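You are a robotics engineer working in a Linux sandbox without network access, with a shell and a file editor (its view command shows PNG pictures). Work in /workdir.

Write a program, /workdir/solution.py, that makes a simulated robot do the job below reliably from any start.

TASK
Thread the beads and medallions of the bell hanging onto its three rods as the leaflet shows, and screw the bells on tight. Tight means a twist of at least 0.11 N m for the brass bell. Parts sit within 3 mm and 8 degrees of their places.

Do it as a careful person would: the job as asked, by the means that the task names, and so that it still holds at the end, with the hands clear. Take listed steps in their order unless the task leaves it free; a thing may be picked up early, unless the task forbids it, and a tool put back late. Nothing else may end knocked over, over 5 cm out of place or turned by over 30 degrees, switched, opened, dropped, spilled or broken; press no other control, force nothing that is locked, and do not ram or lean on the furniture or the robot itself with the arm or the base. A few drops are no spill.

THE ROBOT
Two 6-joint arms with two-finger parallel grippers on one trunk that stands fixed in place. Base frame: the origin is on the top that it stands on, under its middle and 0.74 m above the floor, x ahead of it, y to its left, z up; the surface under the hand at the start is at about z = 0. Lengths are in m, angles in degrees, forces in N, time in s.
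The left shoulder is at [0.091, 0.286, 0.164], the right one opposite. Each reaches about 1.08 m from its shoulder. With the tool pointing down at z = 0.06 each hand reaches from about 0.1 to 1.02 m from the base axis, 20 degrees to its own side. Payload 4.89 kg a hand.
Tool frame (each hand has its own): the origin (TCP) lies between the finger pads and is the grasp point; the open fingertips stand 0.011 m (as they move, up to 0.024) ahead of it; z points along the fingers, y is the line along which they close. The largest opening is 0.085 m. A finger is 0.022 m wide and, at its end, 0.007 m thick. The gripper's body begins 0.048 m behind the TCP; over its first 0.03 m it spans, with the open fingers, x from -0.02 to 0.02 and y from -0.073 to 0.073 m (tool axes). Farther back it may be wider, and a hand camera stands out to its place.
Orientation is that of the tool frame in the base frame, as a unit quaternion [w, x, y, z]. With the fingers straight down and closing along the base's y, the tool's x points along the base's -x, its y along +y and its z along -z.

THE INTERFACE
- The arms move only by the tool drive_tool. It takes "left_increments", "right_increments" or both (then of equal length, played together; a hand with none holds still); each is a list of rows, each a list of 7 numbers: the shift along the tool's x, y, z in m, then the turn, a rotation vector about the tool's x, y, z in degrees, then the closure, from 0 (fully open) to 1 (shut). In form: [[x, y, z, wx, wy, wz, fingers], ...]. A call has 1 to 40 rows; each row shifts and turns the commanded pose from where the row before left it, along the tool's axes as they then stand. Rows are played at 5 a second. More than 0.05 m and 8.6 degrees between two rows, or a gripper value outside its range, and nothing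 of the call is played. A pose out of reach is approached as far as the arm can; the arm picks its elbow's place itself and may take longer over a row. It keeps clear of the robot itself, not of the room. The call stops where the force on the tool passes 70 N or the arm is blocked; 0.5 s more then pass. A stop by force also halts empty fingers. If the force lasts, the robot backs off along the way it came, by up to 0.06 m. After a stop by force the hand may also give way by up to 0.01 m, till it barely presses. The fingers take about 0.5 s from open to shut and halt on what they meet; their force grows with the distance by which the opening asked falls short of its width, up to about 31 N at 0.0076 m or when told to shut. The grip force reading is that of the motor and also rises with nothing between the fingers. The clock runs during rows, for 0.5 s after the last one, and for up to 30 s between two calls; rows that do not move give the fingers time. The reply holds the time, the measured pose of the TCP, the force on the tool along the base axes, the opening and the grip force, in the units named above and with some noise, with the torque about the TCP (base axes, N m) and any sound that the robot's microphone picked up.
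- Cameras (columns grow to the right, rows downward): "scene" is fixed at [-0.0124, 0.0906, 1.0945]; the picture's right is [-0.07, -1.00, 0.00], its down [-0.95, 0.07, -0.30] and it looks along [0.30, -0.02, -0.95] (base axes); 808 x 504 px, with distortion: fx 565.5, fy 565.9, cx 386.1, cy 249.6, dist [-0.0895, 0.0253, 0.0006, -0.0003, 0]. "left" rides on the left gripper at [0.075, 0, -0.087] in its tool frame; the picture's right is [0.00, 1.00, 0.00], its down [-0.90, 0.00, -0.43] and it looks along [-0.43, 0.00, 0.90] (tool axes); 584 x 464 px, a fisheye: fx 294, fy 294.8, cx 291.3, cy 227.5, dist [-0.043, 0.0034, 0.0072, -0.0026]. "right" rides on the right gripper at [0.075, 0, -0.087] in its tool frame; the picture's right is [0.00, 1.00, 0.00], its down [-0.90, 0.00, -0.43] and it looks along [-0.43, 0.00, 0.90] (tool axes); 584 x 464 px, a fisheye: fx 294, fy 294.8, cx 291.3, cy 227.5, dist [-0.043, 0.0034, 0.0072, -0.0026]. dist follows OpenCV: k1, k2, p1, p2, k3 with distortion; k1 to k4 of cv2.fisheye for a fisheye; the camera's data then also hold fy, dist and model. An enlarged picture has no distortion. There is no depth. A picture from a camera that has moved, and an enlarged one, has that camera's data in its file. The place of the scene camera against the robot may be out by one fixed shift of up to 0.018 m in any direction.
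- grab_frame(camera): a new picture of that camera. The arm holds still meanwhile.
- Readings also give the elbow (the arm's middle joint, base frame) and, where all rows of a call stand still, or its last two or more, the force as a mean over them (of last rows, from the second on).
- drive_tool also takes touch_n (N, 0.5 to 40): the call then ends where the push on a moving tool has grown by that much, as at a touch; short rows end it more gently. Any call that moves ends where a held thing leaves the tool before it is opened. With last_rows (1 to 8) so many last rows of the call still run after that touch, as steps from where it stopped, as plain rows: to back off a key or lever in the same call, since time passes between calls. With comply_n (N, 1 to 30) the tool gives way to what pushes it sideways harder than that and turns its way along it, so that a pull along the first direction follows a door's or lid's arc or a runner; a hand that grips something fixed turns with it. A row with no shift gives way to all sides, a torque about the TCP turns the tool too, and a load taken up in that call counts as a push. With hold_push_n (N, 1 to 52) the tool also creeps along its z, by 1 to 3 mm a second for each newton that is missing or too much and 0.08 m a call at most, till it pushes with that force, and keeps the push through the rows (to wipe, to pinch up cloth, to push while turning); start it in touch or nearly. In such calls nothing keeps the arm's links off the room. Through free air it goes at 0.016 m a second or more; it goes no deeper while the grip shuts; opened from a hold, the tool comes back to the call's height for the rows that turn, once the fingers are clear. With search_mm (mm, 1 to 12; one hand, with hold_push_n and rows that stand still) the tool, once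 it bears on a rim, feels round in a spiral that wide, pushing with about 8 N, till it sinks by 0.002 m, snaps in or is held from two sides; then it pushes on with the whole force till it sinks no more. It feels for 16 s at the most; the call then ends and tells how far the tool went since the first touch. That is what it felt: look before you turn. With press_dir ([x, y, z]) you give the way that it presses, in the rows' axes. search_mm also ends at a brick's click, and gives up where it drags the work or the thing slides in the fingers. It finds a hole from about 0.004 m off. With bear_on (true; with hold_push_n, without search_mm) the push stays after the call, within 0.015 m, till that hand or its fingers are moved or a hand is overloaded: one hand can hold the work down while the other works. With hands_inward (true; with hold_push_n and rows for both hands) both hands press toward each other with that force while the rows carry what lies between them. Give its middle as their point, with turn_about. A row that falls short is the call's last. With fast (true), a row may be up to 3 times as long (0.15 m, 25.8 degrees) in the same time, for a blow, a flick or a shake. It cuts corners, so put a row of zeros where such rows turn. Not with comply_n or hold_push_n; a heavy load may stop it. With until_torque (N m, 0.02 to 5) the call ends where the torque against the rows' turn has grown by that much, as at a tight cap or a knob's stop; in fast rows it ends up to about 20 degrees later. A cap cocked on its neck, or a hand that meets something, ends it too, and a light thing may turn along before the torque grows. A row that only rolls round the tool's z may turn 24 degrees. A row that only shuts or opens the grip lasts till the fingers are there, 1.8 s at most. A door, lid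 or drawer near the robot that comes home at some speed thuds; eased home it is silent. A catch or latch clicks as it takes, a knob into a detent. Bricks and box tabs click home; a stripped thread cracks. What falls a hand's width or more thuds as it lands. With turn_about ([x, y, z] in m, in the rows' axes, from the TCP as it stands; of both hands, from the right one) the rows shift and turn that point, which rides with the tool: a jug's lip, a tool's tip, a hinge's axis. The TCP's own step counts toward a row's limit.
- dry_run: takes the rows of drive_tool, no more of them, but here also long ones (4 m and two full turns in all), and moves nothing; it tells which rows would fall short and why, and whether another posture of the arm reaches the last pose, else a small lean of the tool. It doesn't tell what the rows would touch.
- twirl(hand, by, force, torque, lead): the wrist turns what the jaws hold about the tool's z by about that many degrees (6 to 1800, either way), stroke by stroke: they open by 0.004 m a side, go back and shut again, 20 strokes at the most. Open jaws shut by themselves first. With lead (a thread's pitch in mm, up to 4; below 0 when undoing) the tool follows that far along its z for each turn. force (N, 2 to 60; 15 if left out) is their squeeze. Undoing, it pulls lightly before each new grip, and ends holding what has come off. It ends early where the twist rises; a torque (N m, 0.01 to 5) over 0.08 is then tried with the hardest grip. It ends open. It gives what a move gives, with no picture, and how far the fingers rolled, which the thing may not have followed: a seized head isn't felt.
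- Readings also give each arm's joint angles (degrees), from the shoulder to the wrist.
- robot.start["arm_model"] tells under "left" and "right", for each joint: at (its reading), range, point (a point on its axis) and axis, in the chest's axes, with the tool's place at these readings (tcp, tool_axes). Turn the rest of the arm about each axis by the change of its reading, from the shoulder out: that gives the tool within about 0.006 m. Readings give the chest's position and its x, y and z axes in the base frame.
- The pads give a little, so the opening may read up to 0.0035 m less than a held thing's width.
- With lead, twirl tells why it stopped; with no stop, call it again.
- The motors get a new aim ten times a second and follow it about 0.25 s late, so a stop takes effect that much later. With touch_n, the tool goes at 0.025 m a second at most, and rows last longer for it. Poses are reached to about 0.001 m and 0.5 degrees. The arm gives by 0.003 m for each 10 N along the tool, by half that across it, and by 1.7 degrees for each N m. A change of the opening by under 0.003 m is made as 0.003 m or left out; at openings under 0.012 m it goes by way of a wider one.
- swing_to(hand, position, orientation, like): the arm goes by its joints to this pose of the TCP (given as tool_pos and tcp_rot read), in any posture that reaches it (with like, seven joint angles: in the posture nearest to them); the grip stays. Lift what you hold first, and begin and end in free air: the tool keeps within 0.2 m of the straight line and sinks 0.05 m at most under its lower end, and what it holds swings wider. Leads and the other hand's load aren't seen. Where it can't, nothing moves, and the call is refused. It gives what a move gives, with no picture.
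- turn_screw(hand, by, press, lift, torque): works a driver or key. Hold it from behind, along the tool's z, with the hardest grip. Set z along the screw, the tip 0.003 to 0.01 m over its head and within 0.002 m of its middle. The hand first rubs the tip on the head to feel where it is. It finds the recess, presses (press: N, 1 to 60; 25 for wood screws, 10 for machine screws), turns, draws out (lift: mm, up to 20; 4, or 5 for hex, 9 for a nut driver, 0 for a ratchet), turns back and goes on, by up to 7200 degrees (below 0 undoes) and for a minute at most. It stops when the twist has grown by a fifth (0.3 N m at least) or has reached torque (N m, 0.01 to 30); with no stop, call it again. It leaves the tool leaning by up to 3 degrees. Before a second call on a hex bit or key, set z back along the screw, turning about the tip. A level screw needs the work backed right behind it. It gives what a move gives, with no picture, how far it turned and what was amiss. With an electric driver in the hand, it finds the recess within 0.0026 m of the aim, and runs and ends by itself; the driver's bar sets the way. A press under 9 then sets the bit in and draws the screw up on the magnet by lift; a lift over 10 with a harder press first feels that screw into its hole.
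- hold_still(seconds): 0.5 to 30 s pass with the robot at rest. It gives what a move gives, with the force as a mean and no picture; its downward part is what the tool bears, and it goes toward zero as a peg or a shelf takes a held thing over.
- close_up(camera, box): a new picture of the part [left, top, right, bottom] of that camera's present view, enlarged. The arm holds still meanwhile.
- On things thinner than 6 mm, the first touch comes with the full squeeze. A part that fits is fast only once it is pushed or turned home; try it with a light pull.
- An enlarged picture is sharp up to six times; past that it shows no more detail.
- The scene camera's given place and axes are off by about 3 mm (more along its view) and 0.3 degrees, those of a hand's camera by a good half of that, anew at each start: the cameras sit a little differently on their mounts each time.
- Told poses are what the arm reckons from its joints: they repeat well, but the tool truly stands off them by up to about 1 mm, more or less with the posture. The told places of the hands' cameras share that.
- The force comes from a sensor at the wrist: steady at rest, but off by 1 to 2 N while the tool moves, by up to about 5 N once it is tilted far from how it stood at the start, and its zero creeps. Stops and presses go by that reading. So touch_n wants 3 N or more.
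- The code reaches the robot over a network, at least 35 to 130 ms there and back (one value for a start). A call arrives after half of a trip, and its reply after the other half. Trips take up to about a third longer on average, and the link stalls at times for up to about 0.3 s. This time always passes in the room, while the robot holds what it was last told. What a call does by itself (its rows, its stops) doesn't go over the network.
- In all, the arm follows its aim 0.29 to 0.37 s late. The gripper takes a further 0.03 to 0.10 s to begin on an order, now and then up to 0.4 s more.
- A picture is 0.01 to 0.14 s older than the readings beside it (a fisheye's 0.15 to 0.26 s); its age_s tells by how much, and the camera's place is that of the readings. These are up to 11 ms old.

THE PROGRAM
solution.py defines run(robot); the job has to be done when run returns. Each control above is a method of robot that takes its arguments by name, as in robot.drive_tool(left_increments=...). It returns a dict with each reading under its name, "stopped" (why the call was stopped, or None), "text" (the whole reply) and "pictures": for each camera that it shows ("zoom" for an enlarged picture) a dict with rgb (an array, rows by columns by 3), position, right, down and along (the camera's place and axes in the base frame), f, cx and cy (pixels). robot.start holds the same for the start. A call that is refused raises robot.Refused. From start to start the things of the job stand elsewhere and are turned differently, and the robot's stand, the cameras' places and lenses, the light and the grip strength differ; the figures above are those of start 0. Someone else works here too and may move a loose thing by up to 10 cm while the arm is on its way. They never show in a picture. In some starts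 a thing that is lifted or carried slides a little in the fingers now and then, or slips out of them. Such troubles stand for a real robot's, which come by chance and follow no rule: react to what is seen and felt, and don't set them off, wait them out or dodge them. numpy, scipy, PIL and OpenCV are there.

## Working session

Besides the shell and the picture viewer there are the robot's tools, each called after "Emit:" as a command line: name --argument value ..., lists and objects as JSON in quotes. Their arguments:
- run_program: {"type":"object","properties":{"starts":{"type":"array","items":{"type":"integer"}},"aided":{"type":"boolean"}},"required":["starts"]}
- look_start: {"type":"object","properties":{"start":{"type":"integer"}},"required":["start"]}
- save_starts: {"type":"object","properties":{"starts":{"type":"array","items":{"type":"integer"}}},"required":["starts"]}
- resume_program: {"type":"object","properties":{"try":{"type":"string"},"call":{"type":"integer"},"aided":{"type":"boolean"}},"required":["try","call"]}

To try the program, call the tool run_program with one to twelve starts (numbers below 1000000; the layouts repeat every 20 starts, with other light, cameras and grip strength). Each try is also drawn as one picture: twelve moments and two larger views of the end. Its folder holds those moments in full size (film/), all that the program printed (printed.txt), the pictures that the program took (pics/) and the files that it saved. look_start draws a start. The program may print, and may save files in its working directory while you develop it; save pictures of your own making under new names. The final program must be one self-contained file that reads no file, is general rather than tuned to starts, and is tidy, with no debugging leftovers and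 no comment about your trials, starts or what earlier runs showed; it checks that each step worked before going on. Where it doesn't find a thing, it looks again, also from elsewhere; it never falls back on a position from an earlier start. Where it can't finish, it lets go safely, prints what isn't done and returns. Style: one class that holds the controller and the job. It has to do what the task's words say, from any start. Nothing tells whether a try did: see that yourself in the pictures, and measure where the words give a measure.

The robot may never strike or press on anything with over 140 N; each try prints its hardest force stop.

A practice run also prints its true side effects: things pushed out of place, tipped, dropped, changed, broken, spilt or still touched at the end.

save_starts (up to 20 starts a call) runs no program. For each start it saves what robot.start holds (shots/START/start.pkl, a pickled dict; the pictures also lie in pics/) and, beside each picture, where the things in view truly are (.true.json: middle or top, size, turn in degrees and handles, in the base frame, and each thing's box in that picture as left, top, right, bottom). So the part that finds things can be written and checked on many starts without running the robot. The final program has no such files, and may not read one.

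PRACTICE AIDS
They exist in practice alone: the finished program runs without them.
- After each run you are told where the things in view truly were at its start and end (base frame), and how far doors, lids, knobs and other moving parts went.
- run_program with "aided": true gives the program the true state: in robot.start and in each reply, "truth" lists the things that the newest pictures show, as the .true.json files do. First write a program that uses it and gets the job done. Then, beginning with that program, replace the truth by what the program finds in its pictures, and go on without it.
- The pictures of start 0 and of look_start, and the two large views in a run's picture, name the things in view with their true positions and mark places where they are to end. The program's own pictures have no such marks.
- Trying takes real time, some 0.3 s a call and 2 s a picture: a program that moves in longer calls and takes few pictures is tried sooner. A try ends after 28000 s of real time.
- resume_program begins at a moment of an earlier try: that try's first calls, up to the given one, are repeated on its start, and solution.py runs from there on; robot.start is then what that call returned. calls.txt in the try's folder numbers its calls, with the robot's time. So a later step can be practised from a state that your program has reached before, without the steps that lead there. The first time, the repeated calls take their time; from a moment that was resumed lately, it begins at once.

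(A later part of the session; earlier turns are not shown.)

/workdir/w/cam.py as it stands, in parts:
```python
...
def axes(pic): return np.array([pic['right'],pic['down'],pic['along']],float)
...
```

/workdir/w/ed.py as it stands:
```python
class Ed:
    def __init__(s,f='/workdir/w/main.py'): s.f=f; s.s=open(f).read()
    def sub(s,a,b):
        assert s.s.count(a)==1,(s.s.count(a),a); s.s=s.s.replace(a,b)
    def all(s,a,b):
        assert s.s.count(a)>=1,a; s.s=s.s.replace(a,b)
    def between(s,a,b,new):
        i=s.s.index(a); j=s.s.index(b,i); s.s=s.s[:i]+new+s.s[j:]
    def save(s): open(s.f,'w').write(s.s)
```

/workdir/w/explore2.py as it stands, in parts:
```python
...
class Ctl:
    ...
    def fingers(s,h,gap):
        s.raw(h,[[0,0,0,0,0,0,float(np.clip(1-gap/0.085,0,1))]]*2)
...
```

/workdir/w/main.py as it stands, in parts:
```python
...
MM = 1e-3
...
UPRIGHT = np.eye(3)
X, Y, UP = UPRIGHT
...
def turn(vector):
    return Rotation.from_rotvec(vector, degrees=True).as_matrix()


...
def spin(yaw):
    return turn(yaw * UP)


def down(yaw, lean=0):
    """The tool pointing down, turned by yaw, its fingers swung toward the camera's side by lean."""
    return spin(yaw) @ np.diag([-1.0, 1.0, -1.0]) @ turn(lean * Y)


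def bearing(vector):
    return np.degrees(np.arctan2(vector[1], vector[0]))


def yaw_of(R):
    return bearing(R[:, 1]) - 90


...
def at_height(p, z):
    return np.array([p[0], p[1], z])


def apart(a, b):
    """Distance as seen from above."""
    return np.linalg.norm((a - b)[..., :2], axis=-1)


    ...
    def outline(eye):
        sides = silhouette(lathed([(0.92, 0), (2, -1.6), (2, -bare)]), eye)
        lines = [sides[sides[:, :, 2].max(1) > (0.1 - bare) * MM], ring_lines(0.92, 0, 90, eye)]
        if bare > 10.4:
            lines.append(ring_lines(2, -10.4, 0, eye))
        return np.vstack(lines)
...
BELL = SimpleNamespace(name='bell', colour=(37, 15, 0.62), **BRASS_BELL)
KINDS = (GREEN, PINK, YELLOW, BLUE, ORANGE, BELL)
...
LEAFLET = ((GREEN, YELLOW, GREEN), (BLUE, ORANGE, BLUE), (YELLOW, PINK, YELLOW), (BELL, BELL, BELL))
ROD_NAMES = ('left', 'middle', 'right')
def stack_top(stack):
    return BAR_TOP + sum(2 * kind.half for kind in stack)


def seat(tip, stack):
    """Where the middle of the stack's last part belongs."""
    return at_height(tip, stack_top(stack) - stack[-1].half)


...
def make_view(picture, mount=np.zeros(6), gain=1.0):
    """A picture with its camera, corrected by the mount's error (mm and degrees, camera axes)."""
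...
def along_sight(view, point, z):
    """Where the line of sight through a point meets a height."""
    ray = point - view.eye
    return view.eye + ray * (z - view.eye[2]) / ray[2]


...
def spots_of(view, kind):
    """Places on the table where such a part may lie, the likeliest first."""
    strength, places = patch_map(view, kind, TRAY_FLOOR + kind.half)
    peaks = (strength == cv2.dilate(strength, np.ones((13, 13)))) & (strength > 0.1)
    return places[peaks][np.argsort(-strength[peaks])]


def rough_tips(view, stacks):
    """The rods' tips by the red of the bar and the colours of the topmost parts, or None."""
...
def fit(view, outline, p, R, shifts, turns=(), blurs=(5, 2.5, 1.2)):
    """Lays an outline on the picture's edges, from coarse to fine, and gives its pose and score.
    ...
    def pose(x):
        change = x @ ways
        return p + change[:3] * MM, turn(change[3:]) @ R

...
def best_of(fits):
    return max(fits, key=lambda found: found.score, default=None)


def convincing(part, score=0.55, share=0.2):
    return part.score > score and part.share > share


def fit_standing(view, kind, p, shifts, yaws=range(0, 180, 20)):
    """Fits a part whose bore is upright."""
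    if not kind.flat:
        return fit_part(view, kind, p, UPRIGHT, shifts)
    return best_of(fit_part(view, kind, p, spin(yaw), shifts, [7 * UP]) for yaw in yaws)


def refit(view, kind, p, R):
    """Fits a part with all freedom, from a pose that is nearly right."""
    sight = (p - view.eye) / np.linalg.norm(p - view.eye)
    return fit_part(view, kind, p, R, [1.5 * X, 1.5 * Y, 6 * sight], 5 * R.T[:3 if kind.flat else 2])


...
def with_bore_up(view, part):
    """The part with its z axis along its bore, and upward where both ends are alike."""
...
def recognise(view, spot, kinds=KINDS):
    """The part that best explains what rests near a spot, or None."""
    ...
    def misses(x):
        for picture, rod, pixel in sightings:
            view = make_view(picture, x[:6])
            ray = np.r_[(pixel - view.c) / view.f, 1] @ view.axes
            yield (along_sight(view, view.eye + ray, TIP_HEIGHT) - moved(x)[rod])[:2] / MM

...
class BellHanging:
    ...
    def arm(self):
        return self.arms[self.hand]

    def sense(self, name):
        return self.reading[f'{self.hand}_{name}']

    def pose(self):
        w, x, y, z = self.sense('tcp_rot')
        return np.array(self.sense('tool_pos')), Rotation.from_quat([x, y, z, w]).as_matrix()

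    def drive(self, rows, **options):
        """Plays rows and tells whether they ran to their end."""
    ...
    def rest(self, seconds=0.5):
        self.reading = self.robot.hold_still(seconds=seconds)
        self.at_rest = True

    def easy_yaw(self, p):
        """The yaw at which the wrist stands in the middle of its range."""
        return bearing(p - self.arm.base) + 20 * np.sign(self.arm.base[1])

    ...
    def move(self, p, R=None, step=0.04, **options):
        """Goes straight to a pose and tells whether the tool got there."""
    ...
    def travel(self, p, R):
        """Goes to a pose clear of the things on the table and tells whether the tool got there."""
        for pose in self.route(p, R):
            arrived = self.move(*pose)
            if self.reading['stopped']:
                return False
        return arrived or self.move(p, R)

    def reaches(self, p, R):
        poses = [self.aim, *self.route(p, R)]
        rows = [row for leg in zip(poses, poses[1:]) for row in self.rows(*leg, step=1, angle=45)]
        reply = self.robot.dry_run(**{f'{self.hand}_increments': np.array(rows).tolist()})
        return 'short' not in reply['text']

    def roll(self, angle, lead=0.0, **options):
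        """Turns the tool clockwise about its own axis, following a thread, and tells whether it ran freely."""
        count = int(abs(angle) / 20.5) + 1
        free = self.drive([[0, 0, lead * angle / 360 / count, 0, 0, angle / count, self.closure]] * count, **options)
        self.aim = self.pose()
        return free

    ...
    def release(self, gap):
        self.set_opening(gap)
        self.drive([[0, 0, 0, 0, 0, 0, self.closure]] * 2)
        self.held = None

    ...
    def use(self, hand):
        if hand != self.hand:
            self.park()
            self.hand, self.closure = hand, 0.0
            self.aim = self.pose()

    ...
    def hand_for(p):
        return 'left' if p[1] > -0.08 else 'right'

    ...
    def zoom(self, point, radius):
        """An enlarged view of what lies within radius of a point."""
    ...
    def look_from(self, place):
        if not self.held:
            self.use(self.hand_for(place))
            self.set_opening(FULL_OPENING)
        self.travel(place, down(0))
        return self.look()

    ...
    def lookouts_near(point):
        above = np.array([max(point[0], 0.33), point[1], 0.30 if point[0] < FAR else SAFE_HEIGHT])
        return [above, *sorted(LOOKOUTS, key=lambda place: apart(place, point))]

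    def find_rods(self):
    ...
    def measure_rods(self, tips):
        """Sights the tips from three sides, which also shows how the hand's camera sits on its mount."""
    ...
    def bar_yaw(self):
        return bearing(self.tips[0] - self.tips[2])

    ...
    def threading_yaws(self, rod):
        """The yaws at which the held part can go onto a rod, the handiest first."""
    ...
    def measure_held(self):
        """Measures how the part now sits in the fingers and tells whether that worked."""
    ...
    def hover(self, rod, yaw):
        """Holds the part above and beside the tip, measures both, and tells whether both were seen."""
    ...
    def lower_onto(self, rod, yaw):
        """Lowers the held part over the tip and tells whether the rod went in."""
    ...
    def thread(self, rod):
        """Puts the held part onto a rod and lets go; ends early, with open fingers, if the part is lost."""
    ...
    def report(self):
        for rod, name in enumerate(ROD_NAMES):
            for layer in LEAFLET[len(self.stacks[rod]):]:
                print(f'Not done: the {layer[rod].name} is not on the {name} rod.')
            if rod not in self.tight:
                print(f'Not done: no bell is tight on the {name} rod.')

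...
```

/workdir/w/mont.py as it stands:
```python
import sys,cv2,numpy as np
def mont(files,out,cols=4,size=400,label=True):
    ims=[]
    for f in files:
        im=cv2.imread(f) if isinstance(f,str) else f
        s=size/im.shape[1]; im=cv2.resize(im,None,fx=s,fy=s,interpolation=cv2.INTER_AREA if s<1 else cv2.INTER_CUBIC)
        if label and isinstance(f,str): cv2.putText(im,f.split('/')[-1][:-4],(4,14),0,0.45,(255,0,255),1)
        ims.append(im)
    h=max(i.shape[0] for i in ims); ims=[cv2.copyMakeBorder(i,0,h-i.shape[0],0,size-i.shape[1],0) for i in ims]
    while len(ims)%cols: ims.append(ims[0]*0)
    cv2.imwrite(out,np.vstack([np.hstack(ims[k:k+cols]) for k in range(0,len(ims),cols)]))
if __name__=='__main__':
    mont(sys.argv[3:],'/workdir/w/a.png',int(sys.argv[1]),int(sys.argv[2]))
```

```bash
cd /workdir && cat w/cases.py w/t4.py w/t1.py w/show.py; ls w
```

```text
import sys,re,glob,pickle; sys.path.insert(0,'w')
from t1 import *
KEY={'green':GREEN,'pink':PINK,'yellow':YELLOW,'blue':BLUE,'orange':ORANGE,'brass':BELL}
def nearest(v,d):
    T=[t for t in d['truth'] if t['name'].split()[0] in KEY]
    if not T: return None
    c=np.array(v.rgb.shape[1::-1])/2
    t=min(T,key=lambda t: np.linalg.norm(project(v,np.array(t['centre']))-c))
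    return t if np.linalg.norm(project(v,np.array(t['centre']))-c)<90 else None
def fallen():
    out=[]
    for f in sorted(glob.glob('runs/015_start*/events.txt')):
        run=f.split('/')[1]
        for l in open(f):
            if 'DROP' in l and 'pic' in l:
                n=int(l.split()[-1]); c=[float(x) for x in re.findall(r'-> \[(.*?)\]',l)[0].split()]
                if c[0]<0.1: continue
                out.append((run,n+1,'far',c))
                if c[0]<0.38 or c[1]>0.05: out.append((run,n+2,'near',c))
    return out
def upright(pat='runs/016_start2[0-5]'):
    out=[]
    for f in sorted(glob.glob(pat+'/log.txt')):
        run=f.split('/')[1]; mode=None
        for l in open(f):
            m=re.search(r' > (\w+)',l)
            if m: mode={'survey':'far','look_closely':'near'}.get(m[1])
            if '*** survey' in l or '*** look_closely' in l: mode=None
            m=re.search(r'close_up pic (\d+)',l)
            if m and mode: out.append((run,int(m[1]),mode,None))
    return out
import sys; sys.path.insert(0,'w')
import os; os.environ['OMP_NUM_THREADS']='1'; os.environ['OPENBLAS_NUM_THREADS']='1'
from cases import *; from mont import mont
from multiprocessing import Pool
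cv2.setNumThreads(1)
def one(case):
    run,n,mode,c=case; v,d=view(run,n)
    t=nearest(v,d) if c is None else min(d['truth'],key=lambda t: np.linalg.norm(np.array(t['centre'])-c))
    if t is None or t['name'].split()[0] not in KEY: return None
    c=np.array(t['centre']); kind=KEY[t['name'].split()[0]]
    spot=along_sight(v,c,0.016)+np.r_[np.random.default_rng(n).normal(0,0.003,2),0]
    t0=time.time(); part=recognise(v,spot,KINDS if mode=='far' else [kind]); dt=time.time()-t0
    im=v.rgb[:,:,::-1].copy(); tt=t['tilt']; holes=''
    if kind is not BELL: tt=min(tt,180-tt)
    if part is None: part=SimpleNamespace(p=c*0,score=0,share=0,kind=kind); tilt=-1
    else:
        if mode=='near': part=refit(v,kind,part.p,part.R)
        if part.kind.flat: holes=np.round([100*hole_depth(v,part.p,part.R@turn(r*Y)) for r in range(0,360,45)])
        part=with_bore_up(v,part)
        if part.kind.flat and (mode=='near' and tt>5 or np.sort(holes)[-2]>15 or 10<holes.max()<35): print('hole',run,n,mode,holes,'tilt',tt,'yaw',t['yaw'],'bore %.0f'%bearing(part.R[:,2]))
        tilt=np.degrees(np.arccos(min(part.R[2,2],1)))
        pts,_=outline_samples(v,part.kind.outline,part.p,part.R,160)
        for u in project(v,pts@part.R.T+part.p): cv2.circle(im,tuple(np.int32(u*16)),16,(255,255,0),-1,cv2.LINE_AA,4)
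    u=np.clip(project(v,c).astype(int),170,584-170); im=im[u[1]-170:u[1]+170,u[0]-170:u[0]+170].copy()
    cv2.putText(im,f"{run[9:]}:{n} {part.score:.2f} c{part.share:.2f}",(4,22),0,0.8,(255,0,255),2)
    return dict(run=run,n=n,mode=mode,kind=kind.name,got=part.kind.name,err=(part.p-c)*1e3,tilt=tilt,tt=tt,score=part.score,share=part.share,dt=dt,im=im,flat=kind.flat)
if __name__=='__main__':
    cases=fallen() if sys.argv[1]=='f' else upright(*sys.argv[2:])
    with Pool(2) as P: R=[r for r in P.map(one,cases) if r]
    bad=[r for r in R if np.linalg.norm(r['err'][:2])>5 or abs(r['err'][2])>(15 if r['mode']=='far' else 3) or abs(r['tilt']-r['tt'])>10 or r['score']<0.6 or r['got']!=r['kind']]
    for r in bad: print(r['run'],r['n'],r['mode'],r['kind'],r['got'],r['err'],round(r['tilt']),r['tt'],round(r['score'],2),round(r['share'],2))
    for mode in ('far','near'):
        for k in KINDS:
            S=[r for r in R if r['mode']==mode and r['kind']==k.name and not any(r is b for b in bad)]
            if S: print(mode,k.name,len(S),'err',np.mean([r['err'] for r in S],0),'sd',np.std([r['err'] for r in S],0),'tilt err %.1f'%np.std([r['tilt']-r['tt'] for r in S]),'score %.2f %.2f'%(min(r['score'] for r in S),np.median([r['score'] for r in S])),'share %.2f'%min(r['share'] for r in S),'dt %.1f'%np.mean([r['dt'] for r in S]))
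    print(len(R),len(bad))
    if bad: mont([r['im'] for r in bad[:28]],'w/a.png',7,255)
import sys,glob,time; sys.path.insert(0,'w')
from main import *; from show import load
np.set_printoptions(precision=1,suppress=True,linewidth=200)
def view(run,n):
    d=load('runs/'+run,n); return make_view(d,d['mount'],d['gain'] if d['gain'] is not None else white_balance(d['rgb'])),d
if __name__=='__main__':
  for run,ns,st,T in (('013_start13',[1,11,84,85,86,87,88],[[GREEN,BLUE,YELLOW],[YELLOW,ORANGE],[GREEN,BLUE]],[.295,-.08]),('013_start16',[1,11,73,74,75,76,77],[[GREEN,BLUE],[YELLOW,ORANGE],[GREEN]],[.245,-.08]),('013_start12',[1,11],None,[.295,-.08])):
    for n in ns:
        v,d=view(run,n); t=time.time(); tips=rough_tips(v,st if n>20 else [[],[],[]])
        print(run,n,v.eye*100,None if tips is None else ((tips[:,:2]-T-np.array([[0,.08],[0,0],[0,-.08]]))*1e3).ravel(),round(time.time()-t,2))
  v,d=view('013_start12',18); p=recognise(v,np.array([.2898,-.409,.018])); print(p.kind.name,p.score)
import sys,pickle,cv2,numpy as np; sys.path.insert(0,'/workdir/w')
from mont import mont
def load(run,n):
    d=pickle.load(open(f'{run}/v{n:03d}.pkl','rb')); d['rgb']=cv2.imdecode(d['rgb'],1); return d
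if __name__=='__main__':
    cols,size=int(sys.argv[1]),int(sys.argv[2]); ims=[]
    for a in sys.argv[3:]:
        if not a[0].isdigit() or '_' in a:
            run='/workdir/runs/'+a
            try: F=pickle.load(open(run+'/fits.pkl','rb'))
            except Exception: F=[]
            continue
        n=int(a.rstrip('r')); im=load(run,n)['rgb'][:,:,::-1].copy()
        fs=[f for f in F if f[0]==n]
        if fs and not a.endswith('r'):
            best={}
            for f in fs:
                if f[1] not in best or f[2]>=best[f[1]][2]: best[f[1]]=f
            for f in best.values():
                for u in f[3]: cv2.circle(im,tuple(np.int32(u*16)),14,(255,255,0),-1,cv2.LINE_AA,4)
            cv2.putText(im,' '.join(f'{f[2]:.2f}' for f in best.values()),(4,50),0,0.8,(255,0,255),2)
        cv2.putText(im,f"{run.split('start')[1]}:{n}",(4,22),0,0.8,(255,0,255),2); ims.append(im)
    mont(ims,'/workdir/w/a.png',cols,size)
a.png
b.png
base.py
c.png
cal.pkl
cam.py
cases.py
dev.py
ed.py
explore1.py
explore2.py
h_blue.png
h_green.png
m0.png
m1.png
m2.png
m3.png
m4.png
main.py
main_v1.py
mont.py
o1
o2
s_barrel.png
s_bell.png
s_medal.png
s_round.png
shapes.py
show.py
t1.py
t2.py
t3.py
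t4.py
t5.py
t6.py
t7.py
t_after.py
t_bar.py
t_cal.py
t_cal2.py
t_col.py
t_find.py
t_held.py
t_rod.py
t_shape.py
t_shape2.py
vis.py
x_drop.py
```

```bash
cd /workdir && cat > w/e1.py <<'EOF'
import sys; sys.path.insert(0,'w')
from ed import Ed
e=Ed()
e.sub("from types import SimpleNamespace\n", "from itertools import islice, product\nfrom types import SimpleNamespace\n")
e.between("TRAY_FLOOR = 0.005", "# ---------------------------------------------------------------- geometry", '''TRAY_FLOOR = 0.005
BAR_TOP = 0.039
BAR_SIZE = np.array([0.220, 0.024])
HOLDER = (((0.253, 0.10), 0.017), ((0.253, 0.05), 0.027), (BAR_SIZE, BAR_TOP))    # size and height of each step
TIP_HEIGHT = 0.135
ROD_SPACING = 0.080
THREAD_PITCH = 0.0007
TIGHT_TWIST = 0.11       # N m
AIMED_TWIST = 0.21
STROKE = 260             # roll of the wrist in one screwing stroke
STANDING = 15            # the greatest tilt of a part that counts as upright

FULL_OPENING = 0.085
FINGERTIPS = 0.0235      # ahead of the TCP when they hold a part
PADS = 0.017             # where they hold it, ahead of the TCP
PALM = 0.043             # room for a rod behind the TCP
WRIST = 0.30             # behind the TCP
CARRY_HEIGHT = 0.23      # clears the rods
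SAFE_HEIGHT = 0.36       # clears the leaflet too
FAR = 0.39               # beyond this x the hand travels at the safe height
WORKPLACE = np.array([0.52, 0.17, 0])    # bare table, where fallen parts are set upright
WORKPLACE_YAW = 40
PARK = {'left': np.array([0.45, 0.48, 0.62]), 'right': np.array([0.45, -0.48, 0.62])}
LOOKOUTS = [np.array([x, y, z]) for x, z in ((0.33, 0.30), (0.55, SAFE_HEIGHT))
            for y in (-0.09, 0.17, -0.35, 0.45, -0.62)]


''')
e.sub('''def wrap(angle, period=360):''','''def tilt_of(R):
    return np.degrees(np.arccos(np.clip(R[2, 2], -1, 1)))


def wrap(angle, period=360):''')
e.between("# half: half the length of the bore;", "GREEN = Simple", '''# half: half the length of the bore; radius: as seen from above; hold: from the middle up to where it is gripped;
# colour: hue, span of hue and least saturation.

ROUND_BEAD = dict(outline=round_outline, half=0.010, radius=0.011, hold=0, flat=False)
BARREL_BEAD = dict(outline=barrel_outline, half=0.013, radius=0.012, hold=-0.002, flat=False)
MEDALLION = dict(outline=medallion_outline, half=0.022, radius=0.016, hold=0.005, flat=True)
BRASS_BELL = dict(outline=bell_outline, half=0.018, radius=0.016, hold=0.004, flat=False)
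''')
e.sub("BAR_COLOUR = (0, 13, 0.33)\n", "BELL_WIDTH = 0.0305\nMEDALLION_WIDTH = 0.016\nBAR_COLOUR = (0, 13, 0.33)\n")
e.sub('''    return at_height(tip, stack_top(stack) - stack[-1].half)

''','''    return at_height(tip, stack_top(stack) - stack[-1].half)


def surface(part):
    """Points all round a part."""
    lines = np.vstack([part.kind.outline(eye) for eye in UPRIGHT + 0.01])
    return np.unique(lines[:, 0], axis=0) @ part.R.T + part.p

''')
e.sub("convincing(part, score=0.76)","convincing(part, score=0.72)")
e.between("class BellHanging:", "    # ------------------------------------------------------------ moving", '''# ---------------------------------------------------------------- grips

def lowest_fingertip(R):
    """The height of the fingertips' lowest corner above the TCP."""
    return FINGERTIPS * R[2, 2] - 0.011 * abs(R[2, 0])


def ways_to_grip(part):
    """The tool's yaw, lean and shift, how far it then swings the part, and how askew it meets the part."""
    tilt = tilt_of(part.R)
    if tilt < STANDING and not part.kind.flat:
        square, unevenness = 0, 0
    else:
        square, unevenness = yaw_of(part.R) if tilt < STANDING else bearing(-part.R[:, 2]), 1
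    if tilt >= STANDING and apart(part.p, WORKPLACE) < 0.06:
        swing = min(tilt, 90)
        sides = (0, 180) if tilt > 80 and part.kind is not BELL else (0,)
        for side, askew in product(sides, (0, 10, -10)):
            yield square + side + askew, -swing / 3, 0.002, swing, abs(askew)
    else:
        for step, lean, shift in product(range(0, 360, 15), (0, 10, 20, 30), (0, 0.004, -0.004)):
            yield square + step, lean, shift, 0, unevenness * abs(wrap(step, 180))


def grips_for(part):
    """The poses in which the fingers can take a part, each with a measure of how awkward it is."""
    kind, points = part.kind, surface(part)
    for yaw, lean, shift, swing, askew in ways_to_grip(part):
        R = down(yaw, lean)
        p = part.p + R @ [kind.hold * part.R[:, 2] @ R[:, 0] + shift, 0, kind.hold * part.R[:, 2] @ R[:, 2] - PADS]
        width = np.ptp(points @ R[:, 1])
        yield SimpleNamespace(
            p=at_height(p, max(p[2], points[:, 2].min() + 0.002 - lowest_fingertip(R))), R=R,
            width=width, opening=width + 0.017, resting=down(WORKPLACE_YAW, lean + swing),
            upright=tilt_of(part.R) < STANDING and askew <= 30,
            effort=abs(lean) / 8 + askew / 5 + abs(shift) / MM / 2 + abs(wrap(yaw - 90 * kind.flat)) / 90)


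def clearance(grip, points, lift=0.0):
    """How far some points are from the hand's fingertips, fingers, knuckles, body and camera, in mm."""
    side = grip.opening / 2
    low = np.array([[-0.011, -side - 0.008, 0], [-0.011, -side - 0.02, -0.03], [-0.02, -0.07, -WRIST],
                    [-0.04, -0.04, -WRIST], [0.02, -0.025, -WRIST]])
    high = np.c_[[0.011, 0.011, 0.02, 0.04, 0.10], -low[:, 1], [FINGERTIPS, 0, -0.03, -0.078, -0.06]]
    local = ((points - grip.p - lift * UP) @ grip.R)[:, None]
    return np.maximum(low - local, local - high).max(2).min() / MM


def leaflet_face(p):
    """Points on the nearest slope that the leaflet may have, given that a part lies at p."""
    y, z = np.mgrid[-0.66:-0.06:0.02, 0:0.27:0.02].reshape(2, -1)
    return np.c_[max(0.42, p[0] + 0.015) + 0.36 * z, y, z]


# ---------------------------------------------------------------- the robot

def tool_pose(reading, hand):
    w, x, y, z = reading[f'{hand}_tcp_rot']
    return np.array(reading[f'{hand}_tool_pos']), Rotation.from_quat([x, y, z, w]).as_matrix()


def describe_arm(start, hand):
    """Where an arm stands, and its camera in tool axes."""
    p, R = tool_pose(start, hand)
    lens = make_view(start['pictures'][hand])
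    lens.eye, lens.axes = (lens.eye - p) @ R, lens.axes @ R
    base = np.array(start['arm_model'][hand]['point'][0])
    return SimpleNamespace(lens=lens, base=base, mount=np.zeros(6), gain=None)


class BellHanging:
    """Builds the hanging with one hand at a time, while the other is parked."""

    def __init__(self, robot):
        self.robot = robot
        self.reading = robot.start
        self.arms = {hand: describe_arm(robot.start, hand) for hand in PARK}
        self.hand = 'left'
        self.aim = self.pose()
        self.closure = 0.0
        self.at_rest = True
        self.held = None                 # the part in the fingers, with its pose in tool axes
        self.loose = []                  # the parts seen lying about
        self.misses = []                 # place and yaw of each grip that failed for the part now wanted
        self.tips = None
        self.stacks = [[], [], []]
        self.tight = set()

''')
e.sub('''        w, x, y, z = self.sense('tcp_rot')
        return np.array(self.sense('tool_pos')), Rotation.from_quat([x, y, z, w]).as_matrix()
''','''        return tool_pose(self.reading, self.hand)
''')
e.sub('''    def set_opening(self, gap):''','''    def swivel(self, angle, pivot):
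        """Turns the tool clockwise about the vertical through a point that is given in tool axes."""
        count = int(abs(angle) / 8.1) + 1
        twist = -angle / count * UP @ self.pose()[1]
        self.drive([[0, 0, 0, *twist, self.closure]] * count, turn_about=pivot.tolist())
        self.aim = self.pose()

    def set_opening(self, gap):''')
e.sub('''        return self.grips(width)

    def grips(self, width):
        return abs(self.sense('finger_gap') - width) < 0.004
''','''        return abs(self.sense('finger_gap') - width) < 0.004

    def holding(self):
        return self.held is not None and self.sense('finger_gap') > 0.008
''')
e.between("    def find_rods(self):", "    def measure_rods(self, tips):", '''    def find_rods(self):
        """Measures the rods with the hand in use, after a search if they are not where they were."""
        hand = self.hand
        if self.tips is not None and self.measure_rods(self.tips):
            return
        for place in LOOKOUTS if self.tips is None else self.lookouts_near(self.tips[1]):
            tips = rough_tips(self.look_from(place), self.stacks)
            if tips is not None and apart(tips[1], place) > 0.1:
                tips = rough_tips(self.look_from(self.lookouts_near(tips[1])[0]), self.stacks)
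            if tips is not None:
                self.use(hand)
                if self.measure_rods(tips):
                    return
        raise RuntimeError('the bar with its rods is not found')

''')
e.between("    def survey(self, place, kinds):", "    # ------------------------------------------------------------ threading", '''    def threaded(self):
        """The parts on the rods."""
        return [SimpleNamespace(kind=kind, p=seat(tip, stack[:n + 1]), R=spin(self.bar_yaw()))
                for tip, stack in zip(self.tips, self.stacks) for n, kind in enumerate(stack)]

    def is_news(self, view, p):
        """Whether what a view shows at p is neither a known part nor a place that was tried often in vain."""
        known = [part.p for part in self.threaded() + self.loose]
        known += [place for place, _ in self.misses if len(self.missed_yaws(place)) >= 4]
        return all(apart(along_sight(view, place, p[2]), p) > 0.016 for place in known)

    def missed_yaws(self, p):
        return [yaw for place, yaw in self.misses if apart(place, p) < 0.01]

    def survey(self, place, kinds):
        """Notes the loose parts of these kinds that can be seen from a place."""
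        view = self.look_from(place)
        far = []
        for kind in kinds:
            wanted = sum(layer.count(kind) for layer in LEAFLET) - sum(stack.count(kind) for stack in self.stacks)
            for spot in spots_of(view, kind)[:wanted + 5]:
                if sum(part.kind is kind for part in self.loose) < wanted and self.is_news(view, spot):
                    close = self.zoom(spot, 0.045)
                    part = recognise(close, spot)
                    if part and self.is_news(view, part.p):
                        (self.loose if part.p[0] < FAR else far).append(with_bore_up(close, part))
        for part in far:
            if self.is_news(view, part.p) and self.is_solid(part):
                self.loose.append(part)

    def is_solid(self, part):
        """Whether a part keeps its place when seen from two sides, as a drawing on the leaflet does not."""
        for yaw in (50, -50):
            self.travel(at_height(part.p, SAFE_HEIGHT), down(yaw))
            seen = recognise(self.zoom(part.p, 0.045), part.p, [part.kind])
            if not seen or apart(seen.p, part.p) > 0.012:
                return False
        return True

    def find(self, kind, near):
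        """A loose part of this kind; if none is known, the table is searched outward from near."""
        for place in (None, *self.lookouts_near(near)):
            if place is not None:
                self.survey(place, [kind])
            parts = [part for part in self.loose if part.kind is kind]
            if parts:
                part = min(parts, key=lambda part: apart(part.p, near))
                self.loose = [other for other in self.loose if other is not part]
                return part
        raise RuntimeError(f'no {kind.name} is found')

    def on_rod(self, rod, stack, slack=0.006):
        """The stack's last part as it sits on the rod, or None if it is not seen in its place."""
        tip, place = self.tips[rod], seat(self.tips[rod], stack)
        score = 0.45 if len(stack) < len(self.stacks[rod]) else 0.55
        for facing in self.bar_yaw() - 90 + np.array([0, 35]):
            self.travel(at_height(tip - 0.04 * spin(facing) @ X, CARRY_HEIGHT), down(facing))
            view = self.zoom(at_height(tip, 0.1), 0.075)
            part = fit_standing(view, stack[-1], place, [0.7 * X, 0.7 * Y, 2 * UP])
            if convincing(part, score, share=0.1) and np.linalg.norm(part.p - place) < slack:
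                return part
        return None

    # ------------------------------------------------------------ picking

    def obstacles(self):
        """Points on the bar and its holder, on the rods and on all known parts."""
        grid = np.mgrid[-0.5:0.5:21j, -0.5:0.5:9j].reshape(2, -1).T
        steps = [np.c_[grid * size, np.full(len(grid), z)] @ spin(self.bar_yaw()).T + at_height(self.tips[1], 0)
                 for size, z in HOLDER]
        rods = [np.linspace(at_height(tip, BAR_TOP), tip, 12) for tip in self.tips]
        return np.vstack(steps + rods + [surface(part)[::2] for part in self.threaded() + self.loose])

    def plan_grip(self, part):
        """The handiest grip on a part that the arm reaches without hitting anything, or None."""
        obstacles, leaflet, missed = self.obstacles(), leaflet_face(part.p), self.missed_yaws(part.p)
        obstacles = obstacles[apart(obstacles, part.p) < 0.2]

        def cost(grip):
            repeats = sum(abs(wrap(yaw - yaw_of(grip.R), 180)) < 25 for yaw in missed)
            crowding = max(5 - clearance(grip, obstacles), 0) + max(-clearance(grip, leaflet), 0) / 4
            return grip.effort + 4 * repeats + crowding

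        grips = [grip for grip in grips_for(part) if apart(grip.p - WRIST * grip.R[:, 2], self.arm.base) > 0.24]
        free = (grip for grip in sorted(grips, key=cost)
                if all(clearance(grip, obstacles, lift) > 4 for lift in (0.035, 0.07, 0.11)))
        return next((grip for grip in islice(free, 40) if self.reaches(grip.p, grip.R)), None)

    def look_closely(self, part):
        """Hovers over a part and gives it as seen from there, or None if it is gone or out of reach."""
        for _ in range(4):
            grip = self.plan_grip(part)
            if grip is None:
                return None
            self.set_opening(grip.opening)
            self.travel(grip.p + 0.07 * UP, grip.R)
            view = self.zoom(part.p, 0.04)
            guesses = filter(None, (part, recognise(view, part.p, [part.kind])))
            seen = best_of(refit(view, part.kind, guess.p, guess.R) for guess in guesses)
            if not convincing(seen):
                return None
            seen = with_bore_up(view, seen)
            if np.linalg.norm(seen.p - part.p) < 0.006 and abs(seen.R[:, 2] @ part.R[:, 2]) > 0.94:
                return seen
            part = seen
        return None

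    def pick(self, part):
        """Lifts a loose part and tells whether it is in the fingers."""
        self.use(self.hand_for(part.p))
        seen = self.look_closely(part)
        grip = seen and self.plan_grip(seen)
        if grip:
            self.set_opening(grip.opening)
            if self.travel(grip.p + 0.035 * UP, grip.R) and self.move(grip.p, step=0.005, touch_n=8):
                self.grip(grip.width)
                p, R = self.pose()
                self.held = SimpleNamespace(kind=part.kind, grip=grip, p=(seen.p - p) @ R * [1, 0, 1],
                                            R=R.T @ (spin(yaw_of(R)) if grip.upright else seen.R))
            self.rise()
        if not self.holding():
            self.misses.append(((seen or part).p, yaw_of(self.aim[1])))
        return self.holding()

    def rise(self):
        self.move(at_height(self.aim[0], max(self.aim[0][2], CARRY_HEIGHT)))

    def held_at(self, p, R):
        """The held part as it lies when the tool is in a pose."""
        return SimpleNamespace(kind=self.held.kind, p=p + R @ self.held.p, R=R @ self.held.R)

    def set_down(self):
        """Lays the held part on the workplace, in the way that was planned with its grip."""
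        R = self.held.grip.resting
        part = self.held_at(np.zeros(3), R)
        p = WORKPLACE - at_height(part.p, min(surface(part)[:, 2].min(), lowest_fingertip(R)))
        self.travel(p + 0.03 * UP, R)
        if self.holding():
            self.move(p, R, step=0.003, touch_n=6)
            self.loose.append(self.held_at(*self.pose()))
        self.release(self.held.grip.opening)

    def start_over(self, kind):
        """Frees the hand and gives the place near which to look for the part that it had."""
        self.loose = [part for part in self.loose if part.kind is not kind]
        if self.holding():
            self.set_down()
        self.held = None
        self.rise()
        self.rest(2)
        return self.aim[0]

    def fetch(self, kind, near):
        """Gets a part of this kind upright into the fingers; a fallen one goes by way of the workplace."""
        for _ in range(14):
            if self.pick(self.find(kind, near)) and self.held.grip.upright:
                return
            near = self.start_over(kind)
        raise RuntimeError(f'no {kind.name} can be picked up')

''')
e.between("    def measure_held(self):", "    def hover(self, rod, yaw):", '''    def measure_held(self):
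        """Measures how the part now sits in the fingers and tells whether that worked."""
        self.rest()
        p, R = self.pose()
        guess = self.held_at(p, R)
        part = fit(self.zoom(guess.p, 0.03), guess.kind.outline, guess.p, guess.R,
                   [1.5 * R[:, 0], 0.4 * R[:, 1], 4 * UP], [6 * R[:, 1], 5 * np.cross(R[:, 1], UP)])
        if part.score > 0.55:
            self.held.p, self.held.R = (part.p - p) @ R, R.T @ part.R
        return part.score > 0.55

''')
e.sub('''        p, R = self.pose()
        foot = (p + R @ self.held.p)[2] - kind.half
        if foot < TIP_HEIGHT - (0.0012 if kind is BELL else 0.004):
            return True
        self.move(p + 0.02 * UP)
''','''        foot = self.held_at(*self.pose()).p[2] - kind.half
        if foot < TIP_HEIGHT - (0.0012 if kind is BELL else 0.004):
            return True
        self.move(self.aim[0] + 0.02 * UP)
''')
e.between("    def thread(self, rod):", "    def report(self):", '''    def thread(self, rod):
        """Puts the held part onto a rod and tells whether it was let go there; a bell gets its first turn."""
        for yaw in np.repeat(self.threading_yaws(rod), 2)[:4]:
            if self.holding() and self.hover(rod, yaw) and self.lower_onto(rod, yaw):
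                if self.held.kind is BELL:
                    self.swivel(96, self.held.p)
                self.release(self.held.grip.opening)
                return True
        return False

    def add(self, kind, rod):
        """Brings a part of this kind onto a rod and makes sure that it sits there."""
        stack, near = self.stacks[rod] + [kind], self.tips[rod]
        self.misses = []
        for _ in range(6):
            self.fetch(kind, near)
            if not self.thread(rod):
                near = self.start_over(kind)
            if self.on_rod(rod, stack):
                self.stacks[rod] = stack
                return
        raise RuntimeError(f'the {kind.name} does not get onto the {ROD_NAMES[rod]} rod')

    def medallion_skew(self, rod):
        """By how much a rod's medallion is turned out of line with the bar, or None if it is not seen."""
        part = self.on_rod(rod, self.stacks[rod][:2])
        return part and wrap(yaw_of(part.R) - self.bar_yaw(), 180)

    def align_medallion(self, rod):
        """Turns a medallion in line with the bar by its right end, on which side no bell is in the way yet."""
        pivot = np.array([-0.023, 0, 0])
        for _ in range(4):
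            skew = self.medallion_skew(rod)
            if skew is None or abs(skew) < 4:
                return
            self.use('right')
            R = down(self.bar_yaw() + skew)
            p = seat(self.tips[rod], self.stacks[rod][:2]) + PADS * UP - R @ pivot
            self.set_opening(MEDALLION_WIDTH + 0.017)
            if (self.travel(p + 0.06 * UP, R) and self.move(p, step=0.005, touch_n=8)
                    and self.grip(MEDALLION_WIDTH)):
                self.swivel(skew, pivot)
            self.release(MEDALLION_WIDTH + 0.017)

    # ------------------------------------------------------------ screwing

    def wind_back(self, yaw):
        """Lets go of the bell and rolls back to a yaw."""
        self.release(BELL_WIDTH + 0.012)
        self.roll(30 - (yaw - yaw_of(self.aim[1]) + 30) % 360)

    def tighten(self):
        """Turns on in small steps while the twist rises, and tells whether it reached its mark."""
        self.rest()
        idle = self.sense('torque')[2]
        twists = [0, 0]
        if self.grip(BELL_WIDTH):
            while min(twists[-2:]) < AIMED_TWIST and len(twists) < (16 if max(twists) > 0.08 else 6):
                self.roll(8 if twists[-1] < AIMED_TWIST else 3)
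                twists.append(self.sense('torque')[2] - idle)
        self.release(BELL_WIDTH + 0.012)
        return sorted(twists)[-2] > TIGHT_TWIST + 0.04

    def run_down(self, rod):
        """Screws a bell down stroke by stroke and tells whether it ended tight."""
        p = seat(self.tips[rod], self.stacks[rod]) + (BELL.hold + PADS + 0.002) * UP
        start = self.easy_yaw(p) + STROKE / 2
        self.set_opening(BELL_WIDTH + 0.015)
        self.travel(at_height(p, CARRY_HEIGHT), down(start))
        if not (self.move(p + 0.03 * UP) and self.move(p, step=0.005, touch_n=8)):
            return False
        for _ in range(12):
            if not self.grip(BELL_WIDTH):
                break
            if not self.roll(STROKE, THREAD_PITCH, until_torque=0.07):
                self.wind_back(start)
                if self.tighten():
                    return True
            self.wind_back(start)
        self.release(BELL_WIDTH + 0.015)
        return False

    def screw_on(self, rod):
        """Makes a rod's bell tight and makes sure that it has come down to its place."""
        for _ in range(3):
            if self.run_down(rod) and self.on_rod(rod, self.stacks[rod], slack=0.003):
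                self.tight.add(rod)
                return
            self.find_rods()

    # ------------------------------------------------------------ the job

    def prepare(self):
        """Finds the rods with each hand's camera and takes stock of the parts on that hand's side."""
        for hand, side in (('right', -1), ('left', 1)):
            self.use(hand)
            self.find_rods()
            self.survey(np.array([0.33, self.tips[1][1] + 0.27 * side, 0.30]), KINDS)

    def build(self):
        self.prepare()
        for layer in LEAFLET[:-1]:
            for rod, kind in enumerate(layer):
                self.add(kind, rod)
        for rod in range(3):
            self.align_medallion(rod)
            self.add(BELL, rod)
            self.screw_on(rod)
        for rod, name in enumerate(ROD_NAMES):
            skew = self.medallion_skew(rod)
            if skew is None or abs(skew) > 8:
                print(f'Not done: the medallion on the {name} rod is not seen in line with the bar.')

    def withdraw(self):
        """Sets down what is still held and takes the hand away."""
        if self.holding():
            self.set_down()
        self.travel(PARK[self.hand], down(0))

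''')
e.save()
EOF
cp w/main.py w/main_mid.py && python3 w/e1.py && python3 -c "import sys; sys.path.insert(0,'w'); import main" && python3 -m pyflakes w/main.py; wc w/main.py; awk 'length>120' w/main.py
```

```text
 1148  6287 51270 w/main.py
python3.13: No module named pyflakes
```

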